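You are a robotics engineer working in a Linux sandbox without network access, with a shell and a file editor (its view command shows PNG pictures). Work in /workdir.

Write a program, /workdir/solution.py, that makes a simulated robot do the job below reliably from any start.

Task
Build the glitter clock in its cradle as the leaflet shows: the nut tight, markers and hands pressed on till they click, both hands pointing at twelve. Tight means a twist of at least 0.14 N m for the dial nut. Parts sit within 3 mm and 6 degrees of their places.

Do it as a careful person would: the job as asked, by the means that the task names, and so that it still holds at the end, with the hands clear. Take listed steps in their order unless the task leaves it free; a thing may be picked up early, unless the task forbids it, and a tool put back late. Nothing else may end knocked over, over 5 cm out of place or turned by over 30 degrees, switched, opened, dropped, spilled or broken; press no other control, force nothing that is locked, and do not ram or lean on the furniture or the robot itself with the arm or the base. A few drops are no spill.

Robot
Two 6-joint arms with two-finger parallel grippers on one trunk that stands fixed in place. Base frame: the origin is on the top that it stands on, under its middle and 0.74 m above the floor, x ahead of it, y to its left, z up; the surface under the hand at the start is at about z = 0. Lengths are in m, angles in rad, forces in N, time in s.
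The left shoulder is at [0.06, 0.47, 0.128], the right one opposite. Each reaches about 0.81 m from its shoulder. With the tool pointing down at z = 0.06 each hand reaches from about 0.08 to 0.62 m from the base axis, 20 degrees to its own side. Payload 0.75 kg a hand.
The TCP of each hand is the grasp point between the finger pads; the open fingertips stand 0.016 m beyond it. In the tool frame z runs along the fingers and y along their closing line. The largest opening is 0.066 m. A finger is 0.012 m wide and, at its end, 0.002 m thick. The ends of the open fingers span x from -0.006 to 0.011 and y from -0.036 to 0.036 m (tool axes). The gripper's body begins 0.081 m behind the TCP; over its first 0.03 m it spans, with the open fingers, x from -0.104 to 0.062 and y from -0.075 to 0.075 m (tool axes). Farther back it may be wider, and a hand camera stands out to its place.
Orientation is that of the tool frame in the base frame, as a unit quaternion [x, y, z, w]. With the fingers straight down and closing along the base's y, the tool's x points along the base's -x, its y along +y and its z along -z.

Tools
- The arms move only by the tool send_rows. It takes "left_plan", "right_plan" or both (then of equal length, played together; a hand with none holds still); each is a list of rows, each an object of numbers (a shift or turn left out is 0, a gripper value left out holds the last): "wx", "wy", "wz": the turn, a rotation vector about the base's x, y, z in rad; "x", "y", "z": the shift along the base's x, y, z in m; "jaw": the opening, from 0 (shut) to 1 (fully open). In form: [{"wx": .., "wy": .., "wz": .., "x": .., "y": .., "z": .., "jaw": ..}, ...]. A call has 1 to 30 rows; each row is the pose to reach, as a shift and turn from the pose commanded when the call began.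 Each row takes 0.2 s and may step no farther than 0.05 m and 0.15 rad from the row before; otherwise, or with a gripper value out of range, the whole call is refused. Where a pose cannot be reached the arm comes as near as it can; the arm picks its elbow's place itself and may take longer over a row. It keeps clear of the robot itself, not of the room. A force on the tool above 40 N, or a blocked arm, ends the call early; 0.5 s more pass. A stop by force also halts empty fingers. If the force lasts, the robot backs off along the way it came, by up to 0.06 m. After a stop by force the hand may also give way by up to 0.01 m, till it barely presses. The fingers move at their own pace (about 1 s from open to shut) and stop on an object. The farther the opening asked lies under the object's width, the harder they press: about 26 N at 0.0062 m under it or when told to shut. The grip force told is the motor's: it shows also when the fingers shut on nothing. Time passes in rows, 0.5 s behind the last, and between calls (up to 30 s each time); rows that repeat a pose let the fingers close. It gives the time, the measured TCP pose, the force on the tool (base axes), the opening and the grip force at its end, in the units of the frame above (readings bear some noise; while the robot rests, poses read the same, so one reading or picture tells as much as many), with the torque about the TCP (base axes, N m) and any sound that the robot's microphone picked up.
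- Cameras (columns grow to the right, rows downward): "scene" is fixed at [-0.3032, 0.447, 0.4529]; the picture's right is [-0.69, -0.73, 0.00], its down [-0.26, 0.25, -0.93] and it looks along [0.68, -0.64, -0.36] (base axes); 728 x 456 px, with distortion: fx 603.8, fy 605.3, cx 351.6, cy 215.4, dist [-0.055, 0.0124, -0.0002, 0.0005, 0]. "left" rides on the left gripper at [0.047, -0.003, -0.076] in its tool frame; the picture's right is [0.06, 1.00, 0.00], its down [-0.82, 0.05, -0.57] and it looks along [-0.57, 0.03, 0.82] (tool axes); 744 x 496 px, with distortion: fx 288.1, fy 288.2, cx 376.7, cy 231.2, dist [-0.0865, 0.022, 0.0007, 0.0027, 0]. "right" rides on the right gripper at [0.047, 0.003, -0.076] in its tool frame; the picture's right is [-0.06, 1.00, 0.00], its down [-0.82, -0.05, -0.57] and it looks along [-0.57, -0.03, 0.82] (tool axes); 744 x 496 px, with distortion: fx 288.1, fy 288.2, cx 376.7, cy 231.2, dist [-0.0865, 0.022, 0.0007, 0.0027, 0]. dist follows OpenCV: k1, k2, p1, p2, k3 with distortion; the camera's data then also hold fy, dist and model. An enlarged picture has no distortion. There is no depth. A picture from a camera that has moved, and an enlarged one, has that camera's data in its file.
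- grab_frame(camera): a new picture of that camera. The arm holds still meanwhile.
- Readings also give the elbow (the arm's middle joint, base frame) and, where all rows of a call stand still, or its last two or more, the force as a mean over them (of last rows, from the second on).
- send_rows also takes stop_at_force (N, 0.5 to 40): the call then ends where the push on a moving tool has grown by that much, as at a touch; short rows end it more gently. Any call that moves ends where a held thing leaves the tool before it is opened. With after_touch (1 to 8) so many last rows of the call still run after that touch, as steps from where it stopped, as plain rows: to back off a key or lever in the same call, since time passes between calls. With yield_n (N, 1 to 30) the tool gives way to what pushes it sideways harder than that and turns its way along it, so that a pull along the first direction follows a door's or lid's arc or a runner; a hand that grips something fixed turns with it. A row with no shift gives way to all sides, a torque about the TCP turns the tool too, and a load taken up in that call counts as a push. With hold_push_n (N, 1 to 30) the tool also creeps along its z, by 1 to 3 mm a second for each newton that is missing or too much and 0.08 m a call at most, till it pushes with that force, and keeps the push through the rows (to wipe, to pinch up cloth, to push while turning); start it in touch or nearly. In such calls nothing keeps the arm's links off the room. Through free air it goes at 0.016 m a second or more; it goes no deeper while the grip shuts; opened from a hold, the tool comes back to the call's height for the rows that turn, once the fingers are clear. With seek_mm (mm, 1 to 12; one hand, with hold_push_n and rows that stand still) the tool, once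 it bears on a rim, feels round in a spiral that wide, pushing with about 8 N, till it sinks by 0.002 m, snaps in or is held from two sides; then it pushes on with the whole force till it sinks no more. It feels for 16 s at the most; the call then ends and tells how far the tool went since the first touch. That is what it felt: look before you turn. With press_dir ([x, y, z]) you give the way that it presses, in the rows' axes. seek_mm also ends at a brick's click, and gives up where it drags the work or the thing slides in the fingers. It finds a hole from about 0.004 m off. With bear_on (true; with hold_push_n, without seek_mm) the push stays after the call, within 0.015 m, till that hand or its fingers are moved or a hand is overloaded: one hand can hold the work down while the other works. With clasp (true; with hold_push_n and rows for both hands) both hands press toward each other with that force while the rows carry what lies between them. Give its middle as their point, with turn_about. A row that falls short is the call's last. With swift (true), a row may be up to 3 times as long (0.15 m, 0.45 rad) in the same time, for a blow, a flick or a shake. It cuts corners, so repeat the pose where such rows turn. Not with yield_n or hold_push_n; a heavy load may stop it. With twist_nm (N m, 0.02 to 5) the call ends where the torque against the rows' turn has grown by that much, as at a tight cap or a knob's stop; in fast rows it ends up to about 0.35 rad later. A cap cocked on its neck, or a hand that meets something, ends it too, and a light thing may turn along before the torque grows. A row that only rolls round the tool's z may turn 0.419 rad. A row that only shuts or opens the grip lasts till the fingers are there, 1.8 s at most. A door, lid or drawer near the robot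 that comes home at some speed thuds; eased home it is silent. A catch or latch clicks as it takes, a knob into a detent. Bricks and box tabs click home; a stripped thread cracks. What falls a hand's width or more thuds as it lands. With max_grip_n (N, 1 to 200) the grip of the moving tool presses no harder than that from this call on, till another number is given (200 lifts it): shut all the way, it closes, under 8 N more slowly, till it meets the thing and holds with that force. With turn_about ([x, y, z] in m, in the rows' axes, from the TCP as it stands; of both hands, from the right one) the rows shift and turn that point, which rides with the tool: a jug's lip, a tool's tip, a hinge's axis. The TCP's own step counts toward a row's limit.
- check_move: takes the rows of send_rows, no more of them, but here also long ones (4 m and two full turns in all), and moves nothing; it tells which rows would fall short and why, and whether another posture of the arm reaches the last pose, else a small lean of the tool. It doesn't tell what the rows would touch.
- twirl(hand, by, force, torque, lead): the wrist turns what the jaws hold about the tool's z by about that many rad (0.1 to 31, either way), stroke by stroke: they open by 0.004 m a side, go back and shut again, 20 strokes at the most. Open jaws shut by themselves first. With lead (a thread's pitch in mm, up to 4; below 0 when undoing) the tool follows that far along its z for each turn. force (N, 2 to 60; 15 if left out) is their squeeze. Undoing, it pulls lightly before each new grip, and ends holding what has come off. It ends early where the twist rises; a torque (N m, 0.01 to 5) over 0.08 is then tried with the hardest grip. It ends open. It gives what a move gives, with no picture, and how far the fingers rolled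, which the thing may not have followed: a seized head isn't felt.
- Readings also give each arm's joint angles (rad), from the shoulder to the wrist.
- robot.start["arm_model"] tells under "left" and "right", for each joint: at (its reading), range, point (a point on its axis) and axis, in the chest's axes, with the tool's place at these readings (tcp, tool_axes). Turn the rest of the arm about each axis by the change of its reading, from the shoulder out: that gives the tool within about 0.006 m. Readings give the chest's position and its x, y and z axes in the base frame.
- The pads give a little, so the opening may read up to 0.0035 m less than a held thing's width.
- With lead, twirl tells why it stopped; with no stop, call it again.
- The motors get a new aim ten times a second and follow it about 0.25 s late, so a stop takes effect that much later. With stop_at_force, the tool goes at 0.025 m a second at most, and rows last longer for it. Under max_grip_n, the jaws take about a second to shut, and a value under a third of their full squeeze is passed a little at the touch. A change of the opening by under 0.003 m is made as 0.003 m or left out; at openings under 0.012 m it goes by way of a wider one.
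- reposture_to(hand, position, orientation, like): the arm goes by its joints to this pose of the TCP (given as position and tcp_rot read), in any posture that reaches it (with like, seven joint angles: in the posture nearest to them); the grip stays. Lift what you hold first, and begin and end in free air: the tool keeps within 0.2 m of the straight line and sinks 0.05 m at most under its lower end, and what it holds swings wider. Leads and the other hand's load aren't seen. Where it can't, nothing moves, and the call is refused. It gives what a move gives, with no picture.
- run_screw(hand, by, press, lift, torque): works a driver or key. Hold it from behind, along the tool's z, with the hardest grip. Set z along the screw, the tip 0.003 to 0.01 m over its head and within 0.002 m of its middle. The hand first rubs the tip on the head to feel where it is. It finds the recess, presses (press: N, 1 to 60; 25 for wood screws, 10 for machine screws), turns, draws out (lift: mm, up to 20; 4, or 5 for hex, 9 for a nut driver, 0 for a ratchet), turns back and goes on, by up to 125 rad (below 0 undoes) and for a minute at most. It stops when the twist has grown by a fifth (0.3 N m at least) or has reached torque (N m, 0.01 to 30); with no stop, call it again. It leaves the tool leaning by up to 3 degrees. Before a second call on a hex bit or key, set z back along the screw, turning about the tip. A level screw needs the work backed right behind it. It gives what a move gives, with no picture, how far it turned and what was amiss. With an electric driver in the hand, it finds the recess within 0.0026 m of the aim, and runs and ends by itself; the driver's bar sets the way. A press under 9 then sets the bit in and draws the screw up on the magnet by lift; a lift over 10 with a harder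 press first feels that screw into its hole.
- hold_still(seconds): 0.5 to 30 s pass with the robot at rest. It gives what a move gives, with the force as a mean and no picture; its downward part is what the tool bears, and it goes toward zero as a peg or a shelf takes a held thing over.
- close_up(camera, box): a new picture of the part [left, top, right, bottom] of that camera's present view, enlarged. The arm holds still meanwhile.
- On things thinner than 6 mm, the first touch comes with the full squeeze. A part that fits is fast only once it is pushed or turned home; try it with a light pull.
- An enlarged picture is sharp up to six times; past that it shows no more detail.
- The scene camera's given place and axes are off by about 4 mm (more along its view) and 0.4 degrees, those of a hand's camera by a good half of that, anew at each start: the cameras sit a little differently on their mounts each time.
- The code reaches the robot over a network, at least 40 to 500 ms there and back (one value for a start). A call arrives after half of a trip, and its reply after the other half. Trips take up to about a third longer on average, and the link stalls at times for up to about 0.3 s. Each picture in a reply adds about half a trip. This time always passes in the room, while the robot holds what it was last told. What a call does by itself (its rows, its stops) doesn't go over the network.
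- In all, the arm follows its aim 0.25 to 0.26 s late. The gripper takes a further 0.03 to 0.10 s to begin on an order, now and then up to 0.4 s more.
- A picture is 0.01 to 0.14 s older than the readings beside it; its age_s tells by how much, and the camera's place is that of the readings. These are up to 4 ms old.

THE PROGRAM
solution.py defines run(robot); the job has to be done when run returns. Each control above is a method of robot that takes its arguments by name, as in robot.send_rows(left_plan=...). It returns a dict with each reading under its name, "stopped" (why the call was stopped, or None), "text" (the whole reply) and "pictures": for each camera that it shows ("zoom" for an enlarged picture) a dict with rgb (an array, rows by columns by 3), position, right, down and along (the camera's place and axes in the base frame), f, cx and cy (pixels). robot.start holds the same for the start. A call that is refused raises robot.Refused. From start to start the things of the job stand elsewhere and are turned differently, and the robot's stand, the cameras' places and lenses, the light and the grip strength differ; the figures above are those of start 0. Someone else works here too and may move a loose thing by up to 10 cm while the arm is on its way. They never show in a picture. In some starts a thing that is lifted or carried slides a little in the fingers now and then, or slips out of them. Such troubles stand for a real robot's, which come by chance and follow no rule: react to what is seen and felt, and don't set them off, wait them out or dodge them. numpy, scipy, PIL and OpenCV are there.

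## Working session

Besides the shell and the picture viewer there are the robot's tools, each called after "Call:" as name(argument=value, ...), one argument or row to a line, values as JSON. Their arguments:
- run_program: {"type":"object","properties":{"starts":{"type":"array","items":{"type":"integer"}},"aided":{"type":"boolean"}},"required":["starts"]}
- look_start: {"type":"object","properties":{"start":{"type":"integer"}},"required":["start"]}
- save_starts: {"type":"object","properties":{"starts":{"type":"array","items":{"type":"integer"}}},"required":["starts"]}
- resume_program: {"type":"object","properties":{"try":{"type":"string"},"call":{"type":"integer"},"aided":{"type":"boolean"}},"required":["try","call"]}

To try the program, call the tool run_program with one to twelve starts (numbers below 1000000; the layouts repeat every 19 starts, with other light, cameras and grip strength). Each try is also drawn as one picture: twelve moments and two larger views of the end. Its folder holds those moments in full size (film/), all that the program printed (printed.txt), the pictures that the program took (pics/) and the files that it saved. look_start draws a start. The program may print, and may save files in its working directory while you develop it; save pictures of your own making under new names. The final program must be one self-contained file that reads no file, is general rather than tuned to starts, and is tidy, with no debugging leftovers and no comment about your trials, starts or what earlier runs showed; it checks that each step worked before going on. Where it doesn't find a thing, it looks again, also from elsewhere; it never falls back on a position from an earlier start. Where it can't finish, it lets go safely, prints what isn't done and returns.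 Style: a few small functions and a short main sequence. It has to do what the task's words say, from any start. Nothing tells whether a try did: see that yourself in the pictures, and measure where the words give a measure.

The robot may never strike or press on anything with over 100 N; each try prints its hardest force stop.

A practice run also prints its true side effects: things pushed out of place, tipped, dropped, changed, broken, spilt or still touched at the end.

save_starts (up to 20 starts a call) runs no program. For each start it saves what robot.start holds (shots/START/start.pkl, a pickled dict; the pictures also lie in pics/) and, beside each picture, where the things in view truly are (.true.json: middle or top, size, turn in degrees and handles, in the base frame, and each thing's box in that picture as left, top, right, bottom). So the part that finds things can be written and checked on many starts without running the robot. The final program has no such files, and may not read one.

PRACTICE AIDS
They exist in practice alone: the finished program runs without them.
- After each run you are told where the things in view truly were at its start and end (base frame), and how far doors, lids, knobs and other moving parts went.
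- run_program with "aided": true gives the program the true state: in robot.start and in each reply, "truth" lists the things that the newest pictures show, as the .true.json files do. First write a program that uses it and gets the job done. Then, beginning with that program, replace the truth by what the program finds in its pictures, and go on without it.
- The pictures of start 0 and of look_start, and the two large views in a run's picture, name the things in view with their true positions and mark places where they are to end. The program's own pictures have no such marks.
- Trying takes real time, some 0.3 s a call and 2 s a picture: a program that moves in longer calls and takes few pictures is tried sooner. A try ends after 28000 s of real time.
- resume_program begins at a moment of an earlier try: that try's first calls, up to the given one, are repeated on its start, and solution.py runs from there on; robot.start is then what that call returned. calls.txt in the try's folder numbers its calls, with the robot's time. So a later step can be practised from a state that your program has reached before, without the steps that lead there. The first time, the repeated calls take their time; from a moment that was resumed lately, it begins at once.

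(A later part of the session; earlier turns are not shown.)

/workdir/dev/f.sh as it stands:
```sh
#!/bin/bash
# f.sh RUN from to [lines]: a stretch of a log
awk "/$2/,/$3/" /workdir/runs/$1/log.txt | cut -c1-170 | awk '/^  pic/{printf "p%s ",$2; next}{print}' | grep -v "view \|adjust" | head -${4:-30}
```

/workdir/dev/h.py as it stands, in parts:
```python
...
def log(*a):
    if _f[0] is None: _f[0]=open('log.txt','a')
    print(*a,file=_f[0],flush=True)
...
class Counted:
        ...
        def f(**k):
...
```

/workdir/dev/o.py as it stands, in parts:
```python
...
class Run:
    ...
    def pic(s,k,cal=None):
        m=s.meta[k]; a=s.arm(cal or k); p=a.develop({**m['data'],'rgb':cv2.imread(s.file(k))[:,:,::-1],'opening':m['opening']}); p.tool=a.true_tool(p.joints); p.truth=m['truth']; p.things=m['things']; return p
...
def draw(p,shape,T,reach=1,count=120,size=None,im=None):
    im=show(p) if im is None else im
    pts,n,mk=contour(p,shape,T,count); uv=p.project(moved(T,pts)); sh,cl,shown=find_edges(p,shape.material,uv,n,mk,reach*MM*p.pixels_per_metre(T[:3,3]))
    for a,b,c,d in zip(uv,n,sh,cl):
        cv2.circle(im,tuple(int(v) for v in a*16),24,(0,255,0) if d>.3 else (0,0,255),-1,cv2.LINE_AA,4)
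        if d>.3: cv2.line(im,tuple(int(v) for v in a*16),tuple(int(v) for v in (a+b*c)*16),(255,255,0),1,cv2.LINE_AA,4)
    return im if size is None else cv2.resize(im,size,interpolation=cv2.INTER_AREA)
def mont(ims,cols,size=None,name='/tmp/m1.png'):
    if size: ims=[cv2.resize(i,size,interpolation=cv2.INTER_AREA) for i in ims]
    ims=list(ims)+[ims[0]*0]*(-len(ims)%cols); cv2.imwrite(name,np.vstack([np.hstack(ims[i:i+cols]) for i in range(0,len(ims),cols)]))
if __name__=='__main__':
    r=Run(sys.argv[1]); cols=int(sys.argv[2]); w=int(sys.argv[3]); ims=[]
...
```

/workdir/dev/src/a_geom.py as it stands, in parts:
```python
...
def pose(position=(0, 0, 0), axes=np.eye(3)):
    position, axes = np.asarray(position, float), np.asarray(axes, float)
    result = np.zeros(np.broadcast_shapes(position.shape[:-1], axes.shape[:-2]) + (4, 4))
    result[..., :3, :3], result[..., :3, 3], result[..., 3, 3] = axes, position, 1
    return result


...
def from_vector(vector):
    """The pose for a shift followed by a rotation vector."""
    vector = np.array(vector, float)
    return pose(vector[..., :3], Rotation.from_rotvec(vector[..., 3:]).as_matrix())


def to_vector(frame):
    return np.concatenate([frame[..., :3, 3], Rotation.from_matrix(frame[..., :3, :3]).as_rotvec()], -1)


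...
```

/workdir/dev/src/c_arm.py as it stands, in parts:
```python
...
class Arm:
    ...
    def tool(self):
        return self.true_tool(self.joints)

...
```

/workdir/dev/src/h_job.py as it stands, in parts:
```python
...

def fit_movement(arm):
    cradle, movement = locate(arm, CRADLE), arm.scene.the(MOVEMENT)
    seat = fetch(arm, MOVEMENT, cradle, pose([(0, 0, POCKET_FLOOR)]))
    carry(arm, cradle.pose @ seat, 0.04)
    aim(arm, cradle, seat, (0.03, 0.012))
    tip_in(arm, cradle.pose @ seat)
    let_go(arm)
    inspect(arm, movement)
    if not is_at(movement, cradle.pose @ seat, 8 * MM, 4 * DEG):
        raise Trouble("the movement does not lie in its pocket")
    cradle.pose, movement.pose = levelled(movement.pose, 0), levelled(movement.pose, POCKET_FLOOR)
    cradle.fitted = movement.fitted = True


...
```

```bash
cd /workdir; dev/f.sh 054_start21 "STEP the marker at 2 0" "STEP the marker at 2 2" 75; cat dev/ins2.py
```

```text
STEP the marker at 2 0 t 862.2 call 448
p140 p141 p142 p143    recognise [('small marker', 0.25), ('hour hand', 0.14), ('lying small marker', 0.75), ('lying small marker', 0.71)]
p144 p145    recognise [('small marker', 0.28), ('hour hand', 0.15), ('lying small marker', 0.68), ('lying small marker', 0.63)]
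  examined lying small marker [142.2 -218.1   7.9] -44 0.68
  plan lying small marker right 4.5 0.2
  plan lying small marker right 9.3 0.2
  plan lying small marker left inf 8.0
  plan lying small marker left 21.3 8.0
p146    hover [ -0.0  -0.8  -0.1  -0.8   1.4   1.0] 0.97
   down [  0.2   1.7   1.9   2.6   1.8  -3.3]
   gripped 0.0113 [ -0.3  -0.1  -0.1   1.8   2.5   1.9]
p147    hold [  0.1   0.1  -0.1   0.6  -8.8  -8.4] 0.94 0.0113
p148    hold [ -0.4   0.0   0.1   0.3  12.6  -2.9] 0.65 0.0113
   lower [ -0.3   0.0   2.3  -2.5   3.4  -0.5] [ -1.0  -1.4  -0.4]
p149 p150 p151 p152    recognise [('small marker', 0.69), ('hour hand', 0.12), ('lying small marker', 0.39), ('lying small marker', 0.37)]
  examined small marker [160.8 -59.4   9.4] -140 0.69
  plan small marker right 1.9 0.0
p153    hover [  0.3   0.1   0.2  -1.3   2.2   4.6] 0.76
   down [ -0.5   0.2  -0.5  -1.4  -1.8   2.6]
   gripped 0.0115 [ -0.6   0.5  -0.3  -1.3  -1.9   0.6]
p154    hold [ -0.2   0.2  -0.2   1.3  29.4  -2.4] 0.71 0.0115
p155    hold [ -0.4   0.2  -0.1  -2.5  12.7  -1.6] 0.94 0.0115
p156    sight [ -0.3  -0.3  -0.0  -1.5  -1.4  -3.8] 0.64 96
p157    hold [ -0.1  -0.1  -0.1  -6.1   3.6   3.0] 0.98 0.0115
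p158    sight [  0.1   0.2  -0.1  -2.2  -0.9   1.1] 0.63 78
   lower [  2.9   2.0   3.8  15.9 -13.9  -1.0] [  0.7   1.6  -0.1]
p159    hold [ -0.9  -0.0  -0.0  -0.1 -14.7   0.6] 0.28 0.0116
   pressed 0 2.1 False
p160    sight [ -0.1  -0.1   0.0   1.4   1.4   1.5] 0.61 126
   lower [  2.0   1.9   3.3  12.5  -7.3   2.2] [ -1.5  -1.1   1.1]
p161    sight [  0.3  -0.0   0.1  -0.8  -2.0  -3.0] 0.61 121
   lower [  0.7   2.7   3.3   8.1  -9.3  -1.7] [ -0.3  -1.0   1.0]
p162    sight [  0.1   0.2   0.1  -0.6  -1.2  -1.9] 0.63 130
   lower [  1.9   0.5   0.6   5.2  -8.7  -0.8] [ -0.6  -0.3  -0.3]
TROUBLE the marker at 2 the small marker has not clicked
p163 p164 p165 p166 p167 p168 p169 p170 STEP the marker at 2 1 t 1066.1 call 555
p171 p172 p173 p174    recognise [('small marker', 0.61), ('hour hand', 0.18), ('lying small marker', 0.34), ('lying small marker', 0.33), ('small marker in a pocket', 0.75)]
  examined small marker in a pocket [310.0 -116.9  12.8] -117 0.75
  plan small marker in a pocket right 2.5 0.6
p175    hover [ -0.5   0.0   0.1  -1.7  -1.4   1.1] 0.85
   down [ -1.2   0.1   1.0  -3.0  -0.9   0.6]
   gripped 0.0116 [ -1.1   0.8   1.2   1.4  -1.0   3.4]
p176    hold [ -0.5  -0.1  -0.2  -2.4   7.7  -1.5] 0.89 0.0116
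p177    hold [  0.7   0.1   0.2   0.2  -1.4   1.4] 0.28 0.0116
p178    sight [ -0.7  -0.1   0.1   1.8  -0.7  20.9] 0.42 25
p179    hold [ -1.2   0.1  -0.2   0.8   2.5   2.3] 0.35 0.0116
p180    sight [ -0.5  -0.0   0.3  -0.8  -3.6   3.5] 0.36 21
   lower [ -0.8   0.5   2.0   7.4   2.5  -1.5] [  2.5   3.5  15.5]
p181    hold [  0.5  -0.0   0.1   0.0  -0.9  -0.1] 0.03 0.0116
   pressed 0 7.3 False
p182    sight [ -0.7   0.3  -0.0   0.0  -0.0  -3.9] 0.02 2
TROUBLE the marker at 2 the dial is no longer where it was
  offset [ 12.6  -1.8]
p202 p203 p204 STEP the marker at 2 2 t 1224.1 call 641
import re,glob,sys,numpy as np
rows=[]
for d in sorted(sum((glob.glob(f'/workdir/runs/{r}_*') for r in sys.argv[1:]),[])):
    L=open(d+'/log.txt').read().split('\n'); step=''
    for i,l in enumerate(L):
        if l.startswith('STEP'): step=l[5:25]
        if l.startswith('   lower'): low=np.array(re.findall(r'-?[\d.]+',l),float)
        if l.startswith('   hold'): h=l
        if l.startswith('   pressed'):
            t,dep,sn=l.split()[1:]; rest=[]
            for m in L[i+1:]:
                if m.startswith(('STEP','   pressed','TROUBLE')): break
                rest.append(m)
            rows.append((d[-11:],step,int(t),float(dep),sn=='True',np.hypot(*low[:2]),low[2],h.split(']')[1].split()[0],'again' if m.startswith('   pressed') else m[:7] if m.startswith('TROUBLE') else sum(x.startswith('   lower') for x in rest)))
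for kind in ('marker','hand'):
    R=[r for r in rows if kind in r[1]]; S=[r for r in R if r[4]]
    print(kind,len(R),'snapped',len(S),'lateral',np.percentile([r[5] for r in S],[50,75,90,97,100]).round(1),'z',np.percentile([r[6] for r in S],[0,10,50,90,97,100]).round(1))
    for r in R:
        if not r[4]: print('  ',r[0],r[1],'try',r[2],'depth',r[3],'lat %.1f z %.1f'%r[5:7],'match',r[7],r[8])
```

```bash
cd /workdir; python3 dev/ins2.py 050 051 052 053 054 | cut -c1-120
```

```text
marker 138 snapped 104 lateral [0.6 0.9 1.2 1.6 2.4] z [0.1 1.1 1.9 2.8 3.8 5. ]
   051_start19 the marker at 2 0 t  try 0 depth 0.4 lat 0.8 z 4.6 match 1.02 again
   051_start22 the marker at 3 0 t  try 0 depth 4.3 lat 0.5 z 3.6 match 0.35 1
   051_start22 the marker at 4 0 t  try 0 depth 5.7 lat 0.4 z 3.1 match 0.72 2
   051_start22 the marker at 5 0 t  try 0 depth 0.3 lat 1.9 z 4.7 match 1.04 again
   051_start22 the marker at 8 0 t  try 0 depth -0.5 lat 2.6 z 5.5 match 0.92 again
   051_start22 the marker at 11 0 t try 0 depth -0.2 lat 0.7 z 5.2 match 0.88 again
   051_start22 the marker at 11 0 t try 1 depth -0.0 lat 2.6 z 5.2 match 0.4 again
   051_start23 the marker at 12 0 t try 0 depth -0.4 lat 2.4 z 5.4 match 0.83 again
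   051_start23 the marker at 6 0 t  try 0 depth 4.0 lat 2.0 z 4.3 match 0.49 1
   051_start23 the marker at 9 0 t  try 0 depth 3.8 lat 0.2 z 1.3 match 0.71 TROUBLE
   054_start19 the marker at 3 0 t  try 0 depth -0.0 lat 1.6 z 5.0 match 0.43 again
   054_start19 the marker at 2 0 t  try 0 depth -0.6 lat 2.3 z 5.6 match 0.98 again
   054_start19 the marker at 5 0 t  try 0 depth -0.5 lat 1.5 z 5.5 match 1.04 again
   054_start19 the marker at 8 0 t  try 0 depth 2.8 lat 1.3 z 2.5 match 0.38 3
   054_start19 the marker at 10 0 t try 0 depth -0.9 lat 1.9 z 5.9 match 0.98 again
   054_start19 the marker at 11 0 t try 0 depth -0.9 lat 1.5 z 5.9 match 0.64 again
   054_start21 the marker at 2 0 t  try 0 depth 2.1 lat 3.5 z 3.8 match 0.28 TROUBLE
   054_start21 the marker at 2 1 t  try 0 depth 7.3 lat 0.9 z 2.0 match 0.03 TROUBLE
   054_start21 the marker at 2 2 t  try 0 depth 9.8 lat 0.7 z -3.3 match 0.37 TROUBLE
   054_start23 the marker at 4 0 t  try 0 depth 4.7 lat 0.3 z 2.0 match 1.01 1
   054_start23 the marker at 5 0 t  try 0 depth 5.2 lat 1.2 z 1.9 match 0.97 1
   054_start23 the marker at 7 0 t  try 0 depth 4.4 lat 0.6 z 1.7 match 0.87 1
   054_start24 the marker at 7 0 t  try 0 depth 0.7 lat 0.7 z 4.3 match 1.0 again
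   054_start24 the marker at 10 0 t try 0 depth 0.6 lat 1.0 z 4.4 match 1.0 again
   054_start25 the marker at 3 0 t  try 0 depth 4.3 lat 2.9 z 3.1 match 0.34 2
   054_start26 the marker at 3 0 t  try 0 depth -0.1 lat 1.9 z 5.1 match 0.69 again
   054_start26 the marker at 3 0 t  try 1 depth 4.1 lat 2.3 z 1.3 match 0.34 1
   054_start27 the marker at 5 0 t  try 0 depth 0.1 lat 1.7 z 4.9 match 0.79 again
   054_start27 the marker at 7 0 t  try 0 depth 5.7 lat 0.4 z 3.3 match 0.91 1
   054_start27 the marker at 8 0 t  try 0 depth 2.8 lat 0.9 z 2.2 match 0.87 1
   054_start28 the marker at 3 0 t  try 0 depth -1.2 lat 1.3 z 6.2 match 0.57 again
   054_start28 the marker at 8 0 t  try 0 depth 0.6 lat 1.0 z 4.4 match 0.91 again
   054_start28 the marker at 10 0 t try 0 depth -0.7 lat 1.6 z 5.7 match 0.92 again
   054_start28 the marker at 10 0 t try 1 depth 2.6 lat 0.5 z 2.4 match 0.52 2
hand 18 snapped 14 lateral [0.5 0.9 1.1 1.3 1.4] z [0.2 0.3 0.8 2.1 4.7 6.3]
   051_start22 the hour hand 0 t 18 try 0 depth 6.4 lat 1.6 z 7.0 match 0.84 1
   054_start25 the minute hand 0 t  try 0 depth 4.5 lat 2.5 z 4.3 match 0.36 again
   054_start25 the minute hand 0 t  try 1 depth 7.2 lat 1.4 z 0.3 match 0.35 1
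   054_start28 the minute hand 0 t  try 0 depth 0.6 lat 0.9 z 5.2 match 0.31 again
```

```bash
cd /workdir/dev; cat > lh.py <<'EOF'
"""offline: hold pictures with a poor match, refitted from wider hypotheses"""
from o import *
import re
SH={s.name:s for s in ROUND+HANDS+[MOVEMENT,DIAL]}
def cases(run,lim=.45):
    L=open(f'/workdir/runs/{run}/log.txt').read().split('\n')
    for i,l in enumerate(L):
        if l.startswith('   hold') and L[i-1].startswith('  pic'):
            m=float(l.split(']')[1].split()[0])
            if m<lim: yield int(L[i-1].split()[1]),m,L[i+1].strip()[:24]
def load_of(p):
    return min(((n,T) for n,T in p.things if n in SH and n not in('dial','movement')),key=lambda e:norm(e[1][:3,3]-p.tool[:3,3]))
if __name__=='__main__':
    ims=[]
    for run in sys.argv[1:]:
        r=Run(run)
        for k,m,nxt in cases(run):
            p=r.pic(k); n,T=load_of(p); shape=SH[n]
            if norm(T[:3,3]-p.tool[:3,3])>.012: continue
            hold=inv(p.tool)@T; slack=(2,.4,1.2,1.5,4,3); R=(4,2.5,1.5,1,.7)
            f0=Fit([p],shape,T,slack,R,pivot=inv(hold))
            t0=time.time()
            G=[p.tool@from_vector((0,0,dz*MM,0,t*DEG,y*DEG))@hold for t in(-20,-10,0,10,20) for y in((-16,-8,0,8,16) if shape in HANDS else(0,)) for dz in((0,) if shape in HANDS else (-3,0))]
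            F=[Fit([p],shape,g,slack,R,pivot=inv(hold)) for g in G]; f=max(F,key=lambda f:f.match)
            d=lambda f:np.round(to_vector(inv(p.tool)@f.pose@inv(hold))*np.repeat([1e3,1/DEG],3),1)
            print(run[-7:],k,n[:7],m,round(f0.match,2),d(f0),'->',round(f.match,2),d(f),nxt,round(time.time()-t0,1))
            im=draw(p,shape,f.pose,.7,size=(300,250)); cv2.putText(im,f'{run[-2:]}:{k}',(4,18),0,.6,(0,0,255),2); ims.append(im)
    mont(ims[:36],6)
EOF
python3 lh.py 054_start19 054_start23 054_start24 054_start25 054_start26 054_start27 054_start28 2>&1 | cut -c1-175
```

```text
start19 56 nut 0.44 0.44 [-0.1 -0.  -0.  -0.  -0.2  0.1] -> 0.48 [  1.4   0.   -2.4   0.  -10.2  -0.2] pic 57 call 150 t 287.5 0.1
start19 92 large m 0.41 0.41 [ 0.1  0.   0.1  0.  -0.2  0. ] -> 0.88 [  1.    0.1  -2.4   0.3 -12.2   0. ] pressed 0 4.9 True 0.1
start19 101 large m 0.43 0.43 [-0.2  0.   0.   0.  -0.3 -0. ] -> 0.58 [-0.4  0.1 -0.1 -0.  -9.  -0.1] pic 102 call 345 t 662.2 0.1
start19 105 large m 0.36 0.35 [0.4 0.1 0.1 0.  0.1 0.1] -> 0.53 [ 0.   0.   0.   0.1 -9.1  0. ] pressed 1 5.3 True 0.1
start19 127 large m 0.4 0.4 [-0.2  0.1 -0.   0.  -0.1 -0. ] -> 0.67 [  0.3   0.1  -2.7   0.2 -21.   -0. ] pressed 0 4.4 True 0.1
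start19 224 small m 0.38 0.38 [-0.1  0.  -0.   0.   0.   0. ] -> 0.86 [ -1.1   0.   -0.3   0.  -10.1  -0. ] pressed 0 2.8 False 0.1
start23 54 nut 0.39 0.39 [ 0.  -0.2 -0.1 -0.  -0.2  0.5] -> 0.45 [  1.6  -0.1  -2.3  -0.1 -20.3   0.2] pic 55 call 134 t 242.2 0.1
start23 56 nut 0.43 0.43 [ 0.3 -0.1  0.1  0.  -0.2  0.2] -> 0.45 [ 0.6 -0.1  0.1 -0.1 -9.9  0.3] pic 57 call 137 t 244.9 0.1
start23 112 large m 0.3 0.3 [-0.4 -0.1 -0.1 -0.   0.  -0.1] -> 0.69 [ -0.6  -0.1   0.    0.2 -11.6  -0.2] pressed 0 4.9 True 0.1
start23 324 minute  0.38 0.38 [-0.1  0.1  0.   0.   0.1 -2.1] -> 0.38 [-0.1  0.1  0.   0.   0.1 -2.1] lower [  0.6  -1.4   1.4 0.3
Traceback (most recent call last):
  File "/workdir/dev/lh.py", line 18, in <module>
    p=r.pic(k); n,T=load_of(p); shape=SH[n]
                    ~~~~~~~^^^
  File "/workdir/dev/lh.py", line 12, in load_of
    return min(((n,T) for n,T in p.things if n in SH and n not in('dial','movement')),key=lambda e:norm(e[1][:3,3]-p.tool[:3,3]))
ValueError: min() iterable argument is empty
```

```bash
cd /workdir/dev; sed -i 's/key=lambda e:norm(e\[1\]\[:3,3\]-p.tool\[:3,3\]))/key=lambda e:norm(e[1][:3,3]-p.tool[:3,3]),default=("nut",pose()))/' lh.py; python3 lh.py 054_start19 054_start24 054_start25 054_start26 054_start27 054_start28 2>&1 | cut -c1-150 | grep -v " nut "
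```

```text
start19 92 large m 0.41 0.41 [ 0.1  0.   0.1  0.  -0.2  0. ] -> 0.88 [  1.    0.1  -2.4   0.3 -12.2   0. ] pressed 0 4.9 True 0.1
start19 101 large m 0.43 0.43 [-0.2  0.   0.   0.  -0.3 -0. ] -> 0.58 [-0.4  0.1 -0.1 -0.  -9.  -0.1] pic 102 call 345 t 662.2 0.1
start19 105 large m 0.36 0.35 [0.4 0.1 0.1 0.  0.1 0.1] -> 0.53 [ 0.   0.   0.   0.1 -9.1  0. ] pressed 1 5.3 True 0.1
start19 127 large m 0.4 0.4 [-0.2  0.1 -0.   0.  -0.1 -0. ] -> 0.67 [  0.3   0.1  -2.7   0.2 -21.   -0. ] pressed 0 4.4 True 0.1
start19 224 small m 0.38 0.38 [-0.1  0.  -0.   0.   0.   0. ] -> 0.86 [ -1.1   0.   -0.3   0.  -10.1  -0. ] pressed 0 2.8 False 0.1
start24 163 large m 0.4 0.4 [-1.   0.  -0.2 -0.  -0.   0. ] -> 0.8 [ -1.3   0.1  -0.3  -0.  -10.5   0.1] pressed 0 4.6 True 0.1
start24 240 small m 0.41 0.41 [ 0.4 -0.2  0.1 -0.1  0.   0. ] -> 0.86 [  1.2  -0.2  -2.6  -0.2 -19.4  -0.1] pressed 0 3.3 True 0.1
start24 267 small m 0.41 0.4 [-0.  -0.2  0.   0.  -0.5 -0. ] -> 0.4 [-0.  -0.2  0.   0.  -0.5 -0. ] pic 268 call 923 t 1968. 0.1
start24 271 small m 0.44 0.44 [-0.7  0.1 -0.1  0.   0.1 -0. ] -> 0.88 [ -0.9   0.1  -0.2   0.1 -10.4  -0.2] pressed 0 3.8 True 0.1
start24 281 hour ha 0.43 0.43 [-0.6  0.1  0.   0.1  0.9  1.4] -> 0.46 [ 0.7  0.1 -0.3  0.1  7.6  1.2] CRAMPED 10.0 [58, 34, 11 0.3
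start24 301 minute  0.13 0.13 [ 0.4 -0.  -0.1  0.  -0.3 -0. ] -> 0.69 [ 0.1 -0.1  0.3  0.1 -2.2  9.1] pic 302 call 1040 t 2223 0.3
start24 302 minute  0.04 0.04 [ 0.8 -0.   0.2 -0.  -0.   0. ] -> 0.71 [ 0.8  0.1  0.1 -0.1 -9.   9.6] pic 303 call 1041 t 2223 0.3
start24 304 minute  0.08 0.08 [-0.3  0.1 -0.1  0.   0.1  0.1] -> 0.72 [-0.7 -0.2 -0.2 -0.2 -9.1  9.8] pic 305 call 1047 t 2233 0.3
start24 306 minute  0.09 0.09 [ 0.6  0.1  0.1  0.  -0.1  0.2] -> 0.57 [ 0.4  0.  -0.2 -0.2 -8.6  9.5] pressed 0 5.9 True 0.3
start25 94 large m 0.39 0.39 [-0.7 -0.1 -0.  -0.2 -0.7  0.1] -> 0.73 [  0.5  -0.2  -2.8  -0.1 -11.5   0.1] pressed 0 5.1 True 0.1
start25 105 large m 0.34 0.34 [-2.5 -0.1 -0.5 -0.  -0.2  0.2] -> 0.52 [ -2.6  -0.2  -0.8   0.  -10.8   0.2] pressed 0 4.3 False 0.1
start25 268 minute  0.36 0.37 [ 0.3 -0.  -0.  -0.2  0.   0.6] -> 0.37 [-1.   0.  -0.1  0.   8.9  0.5] pressed 0 4.5 False 0.3
start25 269 minute  0.32 0.32 [-0.5 -0.  -0.2 -0.2  0.1 -0.3] -> 0.37 [-0.6  0.1  0.1  0.  20.  -0.2] pic 270 call 951 t 1695. 0.2
start25 271 minute  0.35 0.35 [ 0.1 -0.1 -0.1 -0.1 -0.1 -0.1] -> 0.35 [ 0.1 -0.1 -0.1 -0.1 -0.1 -0.1] pressed 1 7.2 False 0.3
start26 87 large m 0.44 0.44 [-0.1  0.1 -0.1 -0.   0.7 -0.1] -> 0.44 [-0.1  0.1 -0.1 -0.   0.7 -0.1] pic 88 call 298 t 598.6 0.1
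start26 98 large m 0.33 0.33 [-0.6  0.1 -0.1  0.   0.1  0.1] -> 0.37 [-0.  -0.   0.3 -0.  20.  -0. ] pic 99 call 338 t 674.1 0.1
start26 105 large m 0.34 0.34 [-0.4  0.  -0.  -0.  -0.1  0.1] -> 0.55 [  0.5  -0.1  -2.7  -0.  -11.1  -0.1] pressed 1 4.1 False 0.1
start26 117 large m 0.4 0.4 [-0.4  0.   0.1  0.1 -0.6 -0. ] -> 0.88 [-0.6  0.2 -0.2  0.1 -9.   0.1] pressed 0 5.2 True 0.1
start26 128 large m 0.28 0.28 [-0.8 -0.  -0.2  0.  -0.  -0. ] -> 0.64 [  0.7   0.1  -2.9  -0.1 -18.2   0.1] pressed 0 5.9 True 0.1
start27 92 large m 0.39 0.39 [-0.2 -0.1 -0.  -0.   0.3  0.1] -> 0.55 [ -0.6  -0.1   0.1  -0.  -11.9   0.1] pressed 0 5.7 True 0.1
start27 103 large m 0.4 0.4 [-0.   0.   0.1  0.  -0.3  0.1] -> 0.65 [  1.    0.   -2.8   0.1 -18.7  -0.1] pressed 0 6.1 True 0.1
start27 186 small m 0.35 0.34 [ 0.8  0.1  0.2 -0.  -0.2 -0. ] -> 0.44 [  0.7   0.    0.4   0.  -10.7  -0.2] pic 187 call 645 t 1361. 0.1
start27 257 small m 0.24 0.24 [-0.6 -0.  -0.1  0.  -0.1  0.1] -> 0.25 [-0.4 -0.1 -2.9  0.  20.1 -0. ] lower [  0.9  -0.5  -0.5 0.1
start28 122 large m 0.39 0.39 [-0.1  0.1  0.   0.  -0.   0. ] -> 0.45 [ -0.9   0.1  -0.3   0.1 -19.7   0.1] pressed 1 4.6 True 0.1
start28 129 large m 0.44 0.43 [-0.4  0.2 -0.  -0.1  0.1 -0. ] -> 0.43 [-0.4  0.2 -0.  -0.1  0.1 -0. ] pic 130 call 450 t 949.3 0.1
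start28 144 large m 0.21 0.21 [-0.2 -0.1 -0.1 -0.   0.  -0.2] -> 0.58 [  0.9  -0.   -2.8  -0.1 -18.5  -0.1] pressed 0 4.4 True 0.1
start28 221 small m 0.41 0.41 [ 0.1  0.   0.   0.  -0.  -0. ] -> 0.84 [  0.7   0.1  -2.7   0.2 -19.1  -0.1] pressed 1 4.0 True 0.1
start28 262 small m 0.38 0.39 [-0.9 -0.2 -0.2 -0.1  0.1 -0. ] -> 0.39 [-0.9 -0.2 -0.2 -0.1  0.1 -0. ] lower [ -0.0   0.6   2.1 0.1
start28 304 minute  0.34 0.34 [-0.1 -0.1 -0.   0.   0.3  0.6] -> 0.34 [-0.1 -0.1 -0.   0.   0.3  0.6] pic 305 call 1048 t 2171 0.2
start28 306 minute  0.31 0.31 [ 0.2 -0.   0.   0.  -0.4  0.6] -> 0.31 [ 0.2 -0.   0.   0.  -0.4  0.6] pic 307 call 1052 t 2176 0.2
start28 308 minute  0.31 0.31 [-0.2 -0.  -0.  -0.   0.2 -0.4] -> 0.31 [-0.2 -0.  -0.  -0.   0.2 -0.4] pic 309 call 1064 t 2197 0.2
start28 310 minute  0.11 0.11 [ 0.1  0.  -0.  -0.  -0.4 -0.1] -> 0.11 [ 0.1  0.  -0.  -0.  -0.4 -0.1] pressed 1 6.4 True 0.2
```

View /tmp/m1.png

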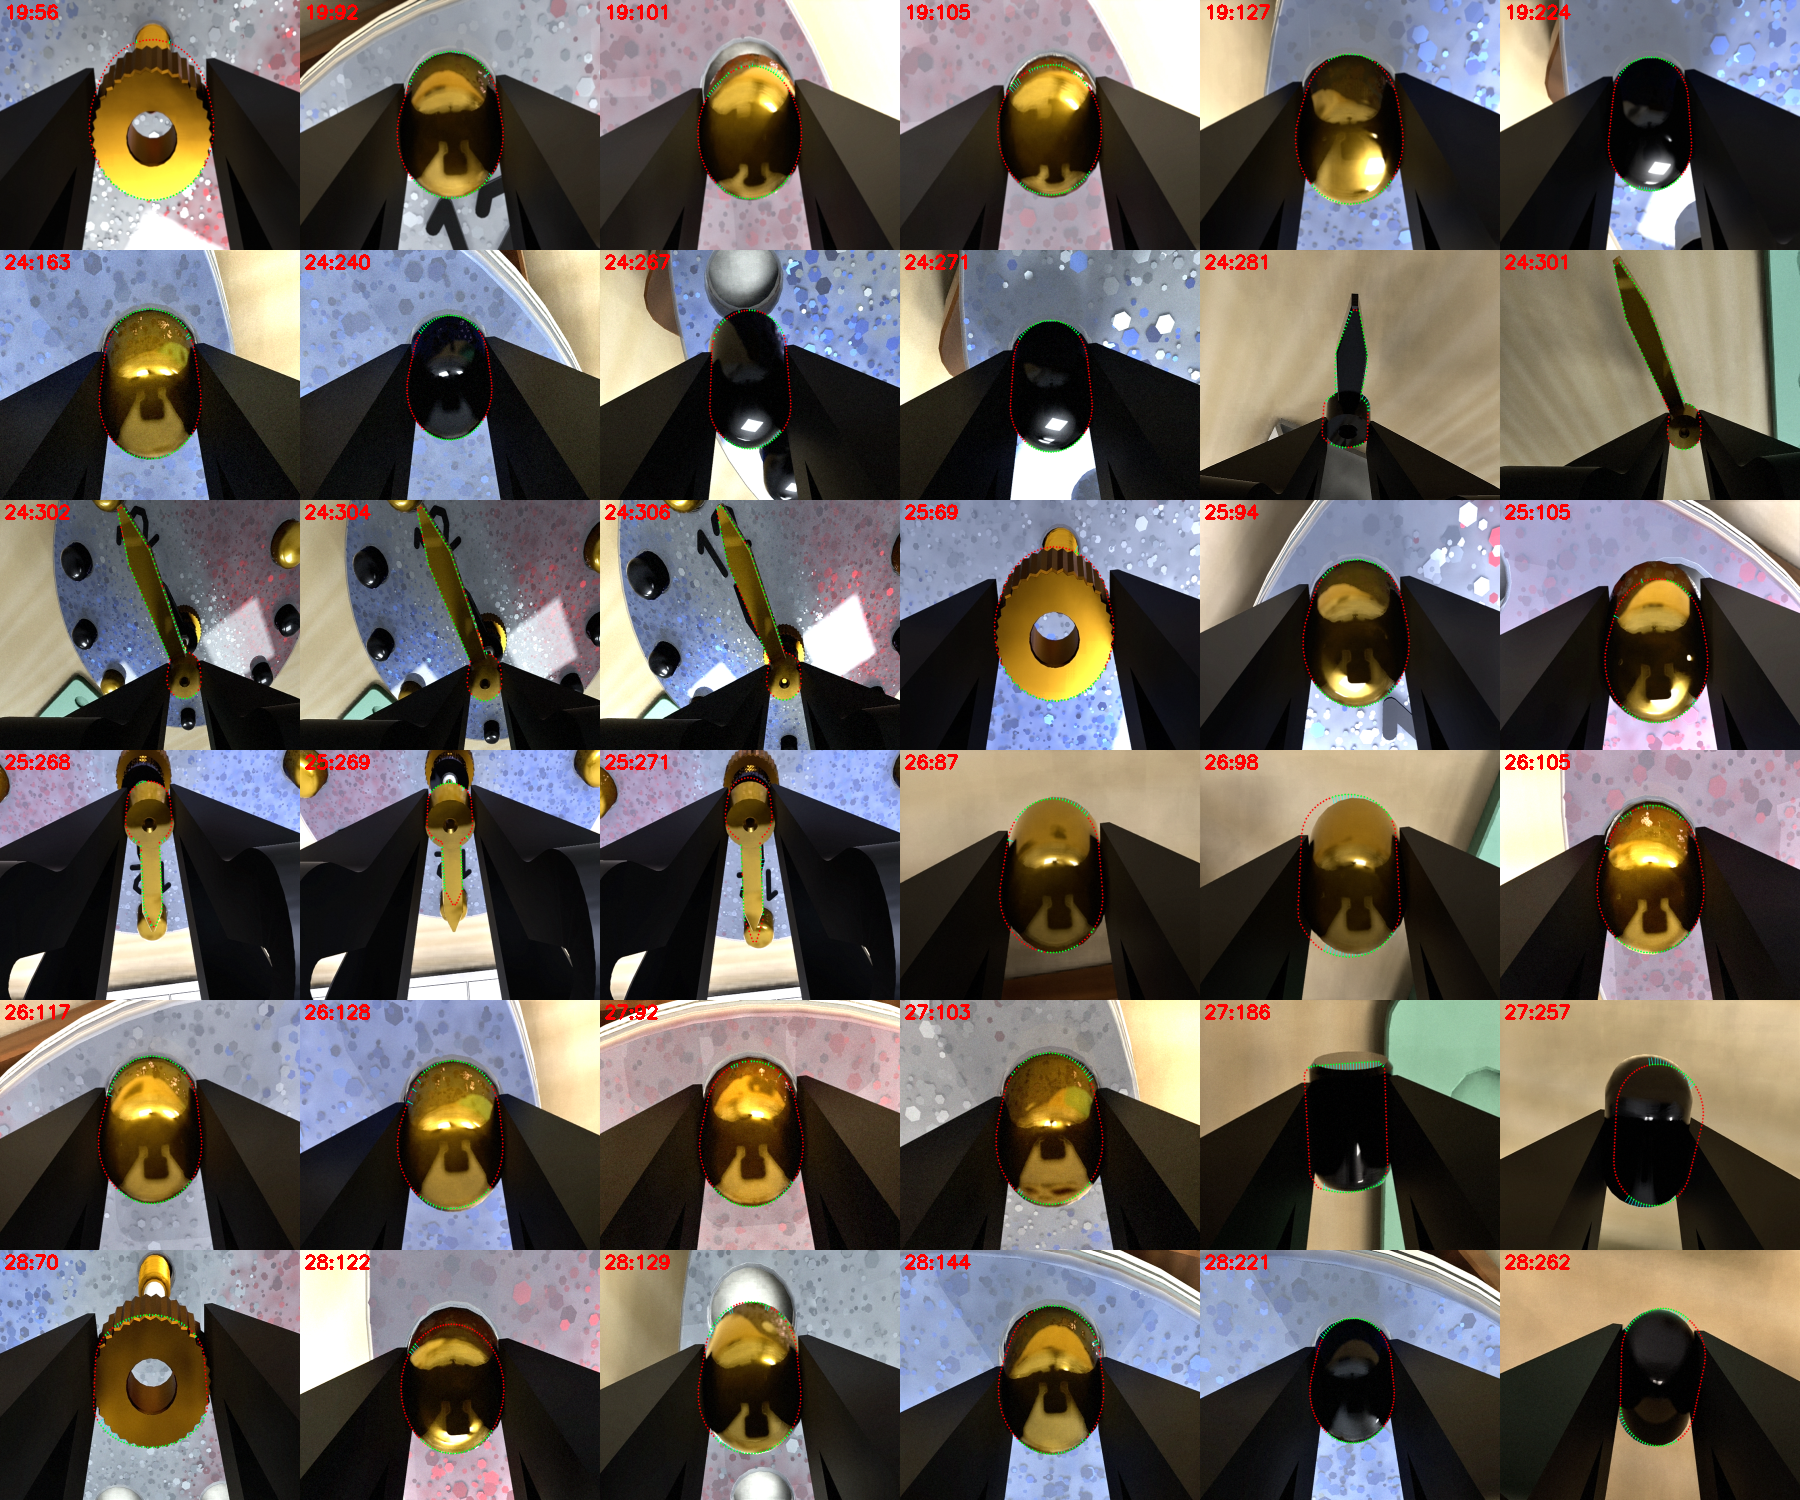

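```bash
cd /workdir; grep -n -A22 "pointing -11.9" runs/054_start24/log.txt | grep -v "  pic" | cut -c1-170; grep -h "heard" runs/05*/log.txt | sed 's/.*heard/heard/' | sort | uniq -c | sort -rn | head -20; grep -h -B3 "pop" runs/05*/log.txt | grep -v "  pic"| cut -c1-140 | head -40
```

```text
843:  pointing -11.9 [ -0.2  -0.1  -0.1  15.4   1.3 -207.3]
844-  plan minute hand right 0.5 0.3
846-   hover [ -0.5  -0.3  -0.0   0.3   3.5  -0.3] 0.66
847-   down [ -1.0  -0.5   1.3  -0.7  -0.2  -1.8]
848-   gripped 0.0148 [ -1.0   0.1   1.6   3.4   1.4  -1.9]
849-  [1170 send_rows] None ['heard: pop']
850-  [1171 send_rows] None ['heard: snap']
853-  inspected minute hand [  0.0   0.0  -0.5   6.4  -2.0   4.1] 0.56
854-  pointing 0.0 [ -0.4  -0.6  -0.7   8.2  -1.2   0.7]
855-  cpu 13.5
856-CHECKPOINT s20 call 1177 t 2520.4
857-STEP clear 0 t 2520.4 call 1177
858-FINISHED 2524.2 1178
    133 heard: snap']
      2 heard: pop']
      1 heard: thud']
  [639 send_rows] None ['heard: pop']
--
   hover [ -0.5  -0.3  -0.0   0.3   3.5  -0.3] 0.66
   down [ -1.0  -0.5   1.3  -0.7  -0.2  -1.8]
   gripped 0.0148 [ -1.0   0.1   1.6   3.4   1.4  -1.9]
  [1170 send_rows] None ['heard: pop']
```

```bash
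cd /workdir; for s in 19 23 24 28; do echo == $s; dev/f.sh 054_start$s "STEP tightening the nut 0" "CHECKPOINT s04" 200 | grep -E "stroke|sight|twist|stop|\]" | sed 's/^p[0-9]* *//' | tail -22 | cut -c1-110; done
```

```text
== 19
sight [ -0.6  -0.3  -0.1   0.0  -0.4  -1.6] 0.62 198
   stroke 22.4 0 [ -0.5   0.2  14.4]
sight [ -0.3   0.7  -0.1   0.7   0.5  -5.5] 0.61 198
   stroke 26.8 0 [  0.1   0.9  14.1]
sight [ -0.6   0.7   0.0   0.1  -0.3  -6.3] 0.63 201
   stroke 31.3 0 [  0.0   0.3  14.0]
sight [ -0.4  -0.5  -0.1  -0.6   0.1  -7.1] 0.63 202
   stroke 35.8 0 [  0.3   1.2  12.9]
sight [ -0.9   0.3   0.2   0.1  -0.3  -3.8] 0.62 196
  [226 send_rows] stopped in row 22 (right hand): the torque grew by the amount asked; the commanded pose is n
   stroke 38.9 0 [  0.1   0.2  13.6]
sight [ -1.0  -0.3  -0.0   0.0   0.0   4.4] 0.61 200
    twist 0.17 0.0203
    twist 0.19 0.0203
    twist 0.3 0.0203
   stroke 39.4 0.3 [  2.6  -1.0  14.3]
sight [ -0.4  -0.9  -0.2  -0.6  -0.4 -59.0] 0.59 195
    twist 0.17 0.0208
    twist 0.15 0.0205
    twist 0.26 0.0203
    twist 0.32 0.0205
   stroke 40.0 0.32 [  0.7  -1.2  14.1]
== 23
sight [ -0.1  -0.1   0.1   0.4   0.4  -2.0] 0.54 177
   stroke 22.4 0 [ -0.3  -0.3  15.6]
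sight [ -0.5  -0.0  -0.2   0.3  -0.2  12.6] 0.54 179
   stroke 26.9 0 [  0.5   0.1  13.9]
sight [ -0.7  -0.5   0.3   0.1   0.4  -2.3] 0.54 176
   stroke 31.3 0 [ -0.8   0.7  13.8]
sight [  0.2   0.2  -0.2  -0.7  -0.2  -9.3] 0.55 174
   stroke 35.8 0 [ -0.6   0.2  14.3]
sight [ -0.1  -0.2   0.1   0.1  -0.3   4.3] 0.55 179
  [198 send_rows] stopped in row 22 (right hand): the torque grew by the amount asked; the commanded pose is n
   stroke 38.9 0 [  0.9   0.3  12.7]
sight [ -1.4  -1.4  -0.0   0.2   0.3  -3.2] 0.52 170
    twist 0.14 0.0211
    twist 0.14 0.0203
    twist 0.23 0.0203
    twist 0.23 0.0207
    twist 0.23 0.0207
    twist 0.12 0.0203
   stroke 39.8 0.23 [  2.4   2.1  13.6]
sight [ -0.3   0.1  -0.2  -0.6  -0.1 -19.6] 0.55 179
    twist 0.31 0.0207
   stroke 40.0 0.31 [  0.2   1.3  14.3]
== 24
   stroke 13.3 0 [ -0.4   0.2  15.8]
sight [  0.2  -0.0   0.0  -0.5   0.5  -4.7] 0.53 179
   stroke 17.7 0 [ -0.3   0.1  15.9]
sight [  0.2   0.2   0.0   0.5  -0.4   8.9] 0.53 177
   stroke 22.1 0 [  0.1  -0.7  15.7]
sight [ -0.5  -0.3   0.0   0.0   0.0  -5.4] 0.54 183
   stroke 26.5 0 [ -0.0  -0.3  16.0]
sight [  0.1  -0.3  -0.0   0.3   0.0  -5.3] 0.55 182
   stroke 30.9 0 [ -0.8  -0.1  16.0]
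sight [  0.2   0.1  -0.0  -0.3   0.4  -0.2] 0.54 186
   stroke 35.3 0 [ -0.2  -0.5  15.6]
sight [ -0.3   0.0  -0.1  -0.2  -0.2  -2.4] 0.56 178
  [359 send_rows] stopped in row 19 (right hand): the torque grew by the amount asked; the commanded pose is n
   stroke 37.9 0 [ -0.3   0.0  16.0]
sight [  0.3  -0.0   0.2   0.3   0.7  24.8] 0.53 178
    twist 0.24 0.0205
    twist 0.34 0.0205
   stroke 38.2 0.34 [ -0.6  -0.4  12.8]
sight [ -0.1  -0.1  -0.1  -0.0  -0.6 -34.5] 0.55 177
    twist 0.16 0.0203
    twist 0.34 0.0203
   stroke 38.5 0.34 [ -0.2   0.1  12.5]
== 28
   stroke 22.1 0 [ -0.1  -0.1  16.9]
sight [ -0.0   0.1   0.1  -0.3  -0.1  -2.7] 0.64 211
   stroke 26.6 0 [ -0.0  -0.1  16.9]
sight [  0.4  -0.2   0.1  -0.4   0.4   9.5] 0.64 207
   stroke 31.0 0 [  0.3  -0.1  14.8]
sight [  0.4   0.4   0.1   0.4  -0.3   2.9] 0.64 207
   stroke 35.4 0 [  0.0   0.4  14.7]
sight [  0.2  -0.1  -0.4  -0.2   0.1  -2.1] 0.64 207
   stroke 39.8 0 [ -0.7  -0.0  15.8]
sight [ -0.3   1.2  -0.0   0.2   0.1  12.5] 0.0 1
p93 p94 p95   measured dial [416.0 -222.9  42.5] 36.6 0.91
sight [  0.2  -0.2  -0.3   0.8  -1.4   0.1] 0.64 228
  [304 send_rows] stopped in row 2 (right hand): the torque grew by the amount asked; the commanded pose is no
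   stroke 0.1 0 [  0.9   0.3  18.7]
sight [  0.6   0.8  -0.2   0.5  -0.4 -34.2] 0.62 202
    twist 0.25 0.0208
    twist 0.13 0.0202
   stroke 0.4 0.25 [ -0.5  -1.1  15.8]
sight [ -0.2  -0.6   0.2   1.6   0.3 -40.0] 0.62 202
    twist 0.27 0.0205
    twist 0.17 0.0205
   stroke 0.7 0.27 [ -0.5   0.2  16.5]
```

```bash
cd /workdir; grep -h "heard" runs/0[3-5]*/log.txt | sed 's/^ *\[[0-9]* //; s/\].*heard/ heard/' | sort | uniq -c | sort -rn | head; dev/f.sh 051_start23 "STEP the marker at 9 0" "STEP the marker at 9 2" 60 | tail -32 | cut -c1-130
```

```text
    203 send_rows heard: snap']
      2 send_rows heard: pop']
      1 send_rows heard: thud']
   gripped 0.0144 [  0.2  -0.3  -0.3  -2.5   0.9  -1.8]
p132    hold [ -0.5   0.0   0.0  -0.3  -5.7   0.6] 0.45 0.0144
p133    hold [  0.0   0.1   0.3   1.7 -21.2  -1.7] 0.57 0.0144
p134    sight [ -0.3   0.0   0.0  -1.8   0.7   3.1] 0.58 100
p135    hold [  0.1   0.1   0.1   1.0  -1.0  -1.9] 0.43 0.0144
p136    sight [  0.1  -0.1   0.1  -1.1   0.4  -0.4] 0.52 86
   lower [  0.3   0.2   3.4  -0.9  -5.6  -2.6] [  3.2   2.4   2.3]
  [484 send_rows] None ['heard: snap']
p137    hold [ -0.9   0.1  -0.1   0.4  -3.3  -0.4] 0.52 0.0144
   pressed 0 4.7 True
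  cpu 8.5
CHECKPOINT s08 call 488 t 856.4
STEP the marker at 1 0 t 856.4 call 488
p138 p139 p140 p141    recognise [('small marker', 0.18), ('hour hand', 0.16), ('lying small marker', 0.83), ('lying small marker'
p142 p143    recognise [('small marker', 0.22), ('hour hand', 0.15), ('lying small marker', 0.88), ('lying small marker', 0.79)]
  examined lying small marker [162.1 -169.7   7.3] 165 0.88
  plan lying small marker right 11.2 1.4
  plan lying small marker right 8.3 1.4
  plan lying small marker left inf 3.2
  plan lying small marker left 13.4 3.2
p144    hover [ -0.1   0.2   0.1   0.3   0.1  -5.0] 0.95
   down [ -0.6   0.3  -1.0  -1.0   1.1  -2.3]
   gripped 0.0117 [ -0.3   0.5  -0.8  -0.8   0.8  -1.1]
p145    hold [  0.1   0.2  -0.2  -1.0 -18.7  -4.4] 0.91 0.0117
p146    hold [ -0.6  -0.2   0.2   0.4  11.8   0.5] 0.9 0.0117
   lower [  0.7   0.9   1.4   4.1  -2.2   4.5] [  0.3  -2.7  -0.9]
p147 p148 p149 p150    recognise [('small marker', 0.27), ('hour hand', 0.14), ('lying small marker', 0.84), ('lying small marker'
p151 p152    recognise [('small marker', 0.24), ('hour hand', 0.12), ('lying small marker', 0.81), ('lying small marker', 0.72)]
  examined lying small marker [179.8 -101.2   7.0] 79 0.81
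  plan lying small marker right 4.4 0.7
  plan lying small marker right 7.2 0.7
  plan lying small marker left 6.6 0.4
```

```bash
cd /workdir/dev; cat > od.py <<'EOF'
from o import *
for d in sorted(glob.glob('/workdir/runs/054_*')):
    r=Run(d.split('/')[-1]); seen={}
    for k,m in r.meta.items():
        for n,T in m['things']:
            if n=='unknown' and T[2,3]>.03: seen.setdefault(tuple(np.round(T[:2,3]*1e3).astype(int).tolist()),[]).append(k)
    print(d[-7:],[(p,v[0],v[-1]) for p,v in seen.items()][:12])
EOF
python3 od.py
```

```text
start19 []
start21 [((226, -219), 222, 272), ((239, -185), 245, 272), ((284, -255), 245, 272), ((322, -294), 245, 272), ((200, -228), 246, 255), ((161, -271), 246, 255), ((165, -193), 246, 255), ((147, -274), 256, 256), ((157, -194), 256, 256), ((197, -229), 256, 256), ((190, -229), 257, 272), ((148, -195), 257, 266)]
start23 [((313, -213), 94, 337)]
start24 []
start25 []
start26 []
start27 []
start28 []
```

```bash
cd /workdir; dev/f.sh 051_start23 "STEP the marker at 9 0" "STEP the marker at 9 1" 60 | cut -c1-130 | tail -18; grep -B12 -A3 "heard" runs/051_start23/calls.txt | head -5; sed -n '395,432p' runs/051_start23/calls.txt | cut -c1-150
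```

```text
   down [ -1.4  -0.3  -1.4   1.0   4.5   4.0]
   gripped 0.0144 [  0.7   0.2  -2.8  -3.4  -2.4  -0.4]
p110    hold [ -0.2  -0.2   0.4   1.3 -33.9  -8.4] 0.78 0.0144
p111    hold [ -0.4   0.2   0.1   2.5  -2.8   4.3] 0.82 0.0144
p112    sight [  0.6  -0.1   0.4   0.6  -0.5  -1.5] 0.77 124
p113    hold [ -0.1  -0.1   0.2   1.3 -12.3  -1.8] 0.8 0.0144
p114    sight [  0.2  -0.0   0.2   0.3  -0.4   0.2] 0.83 110
   lower [ -0.2  -0.1   1.3   0.7   1.9   1.1] [ -0.6  -0.7  -1.7]
p115    hold [ -0.3  -0.1   0.4  -0.4 -31.0  -1.8] 0.71 0.0144
   pressed 0 3.8 False
p116    sight [ -0.3  -0.5  -0.2  -1.3   0.4  11.6] 0.74 148
   lower [ -0.6   1.7   2.2   6.6  -4.2   1.1] [ -0.8  -1.0   2.6]
p117    sight [  0.3   0.1   0.1  -0.6   1.0   0.1] 0.72 133
   lower [  0.0   0.4   2.4   3.5  -1.2   1.6] [ -0.8  -1.5   2.6]
p118    sight [ -0.1   0.0  -0.1  -0.5  -0.2   0.2] 0.74 137
   lower [  0.2   0.3   3.0   2.8  -3.2   1.1] [ -4.3  -4.6  -2.6]
TROUBLE the marker at 9 the large marker has not clicked
p119 p120 p121 p122 p123 p124 p125 p126 STEP the marker at 9 1 t 795.0 call 451
395 700.6 s send_rows
396 702.6 s send_rows
397 704.4 s send_rows
398 706.3 s send_rows
399 707.1 s send_rows
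400 710.3 s send_rows
401 710.3 s close_up
402 712.5 s send_rows
403 715.1 s send_rows
404 715.2 s close_up
405 718.1 s send_rows
406 719.9 s send_rows
407 721.7 s send_rows
408 723.4 s send_rows
409 725.2 s send_rows
410 727.0 s send_rows
411 729.0 s send_rows
412 729.7 s send_rows
413 732.9 s send_rows
414 735.3 s send_rows
415 735.4 s close_up
416 738.1 s send_rows
417 739.9 s send_rows
418 741.7 s send_rows
419 743.4 s send_rows
420 745.2 s send_rows
421 747.2 s send_rows
422 748.0 s send_rows
423 751.1 s send_rows
424 753.5 s send_rows
425 753.5 s close_up
426 756.5 s send_rows
427 758.3 s send_rows
428 760.0 s send_rows
429 761.8 s send_rows
430 763.6 s send_rows
431 765.4 s send_rows
432 766.1 s send_rows
```

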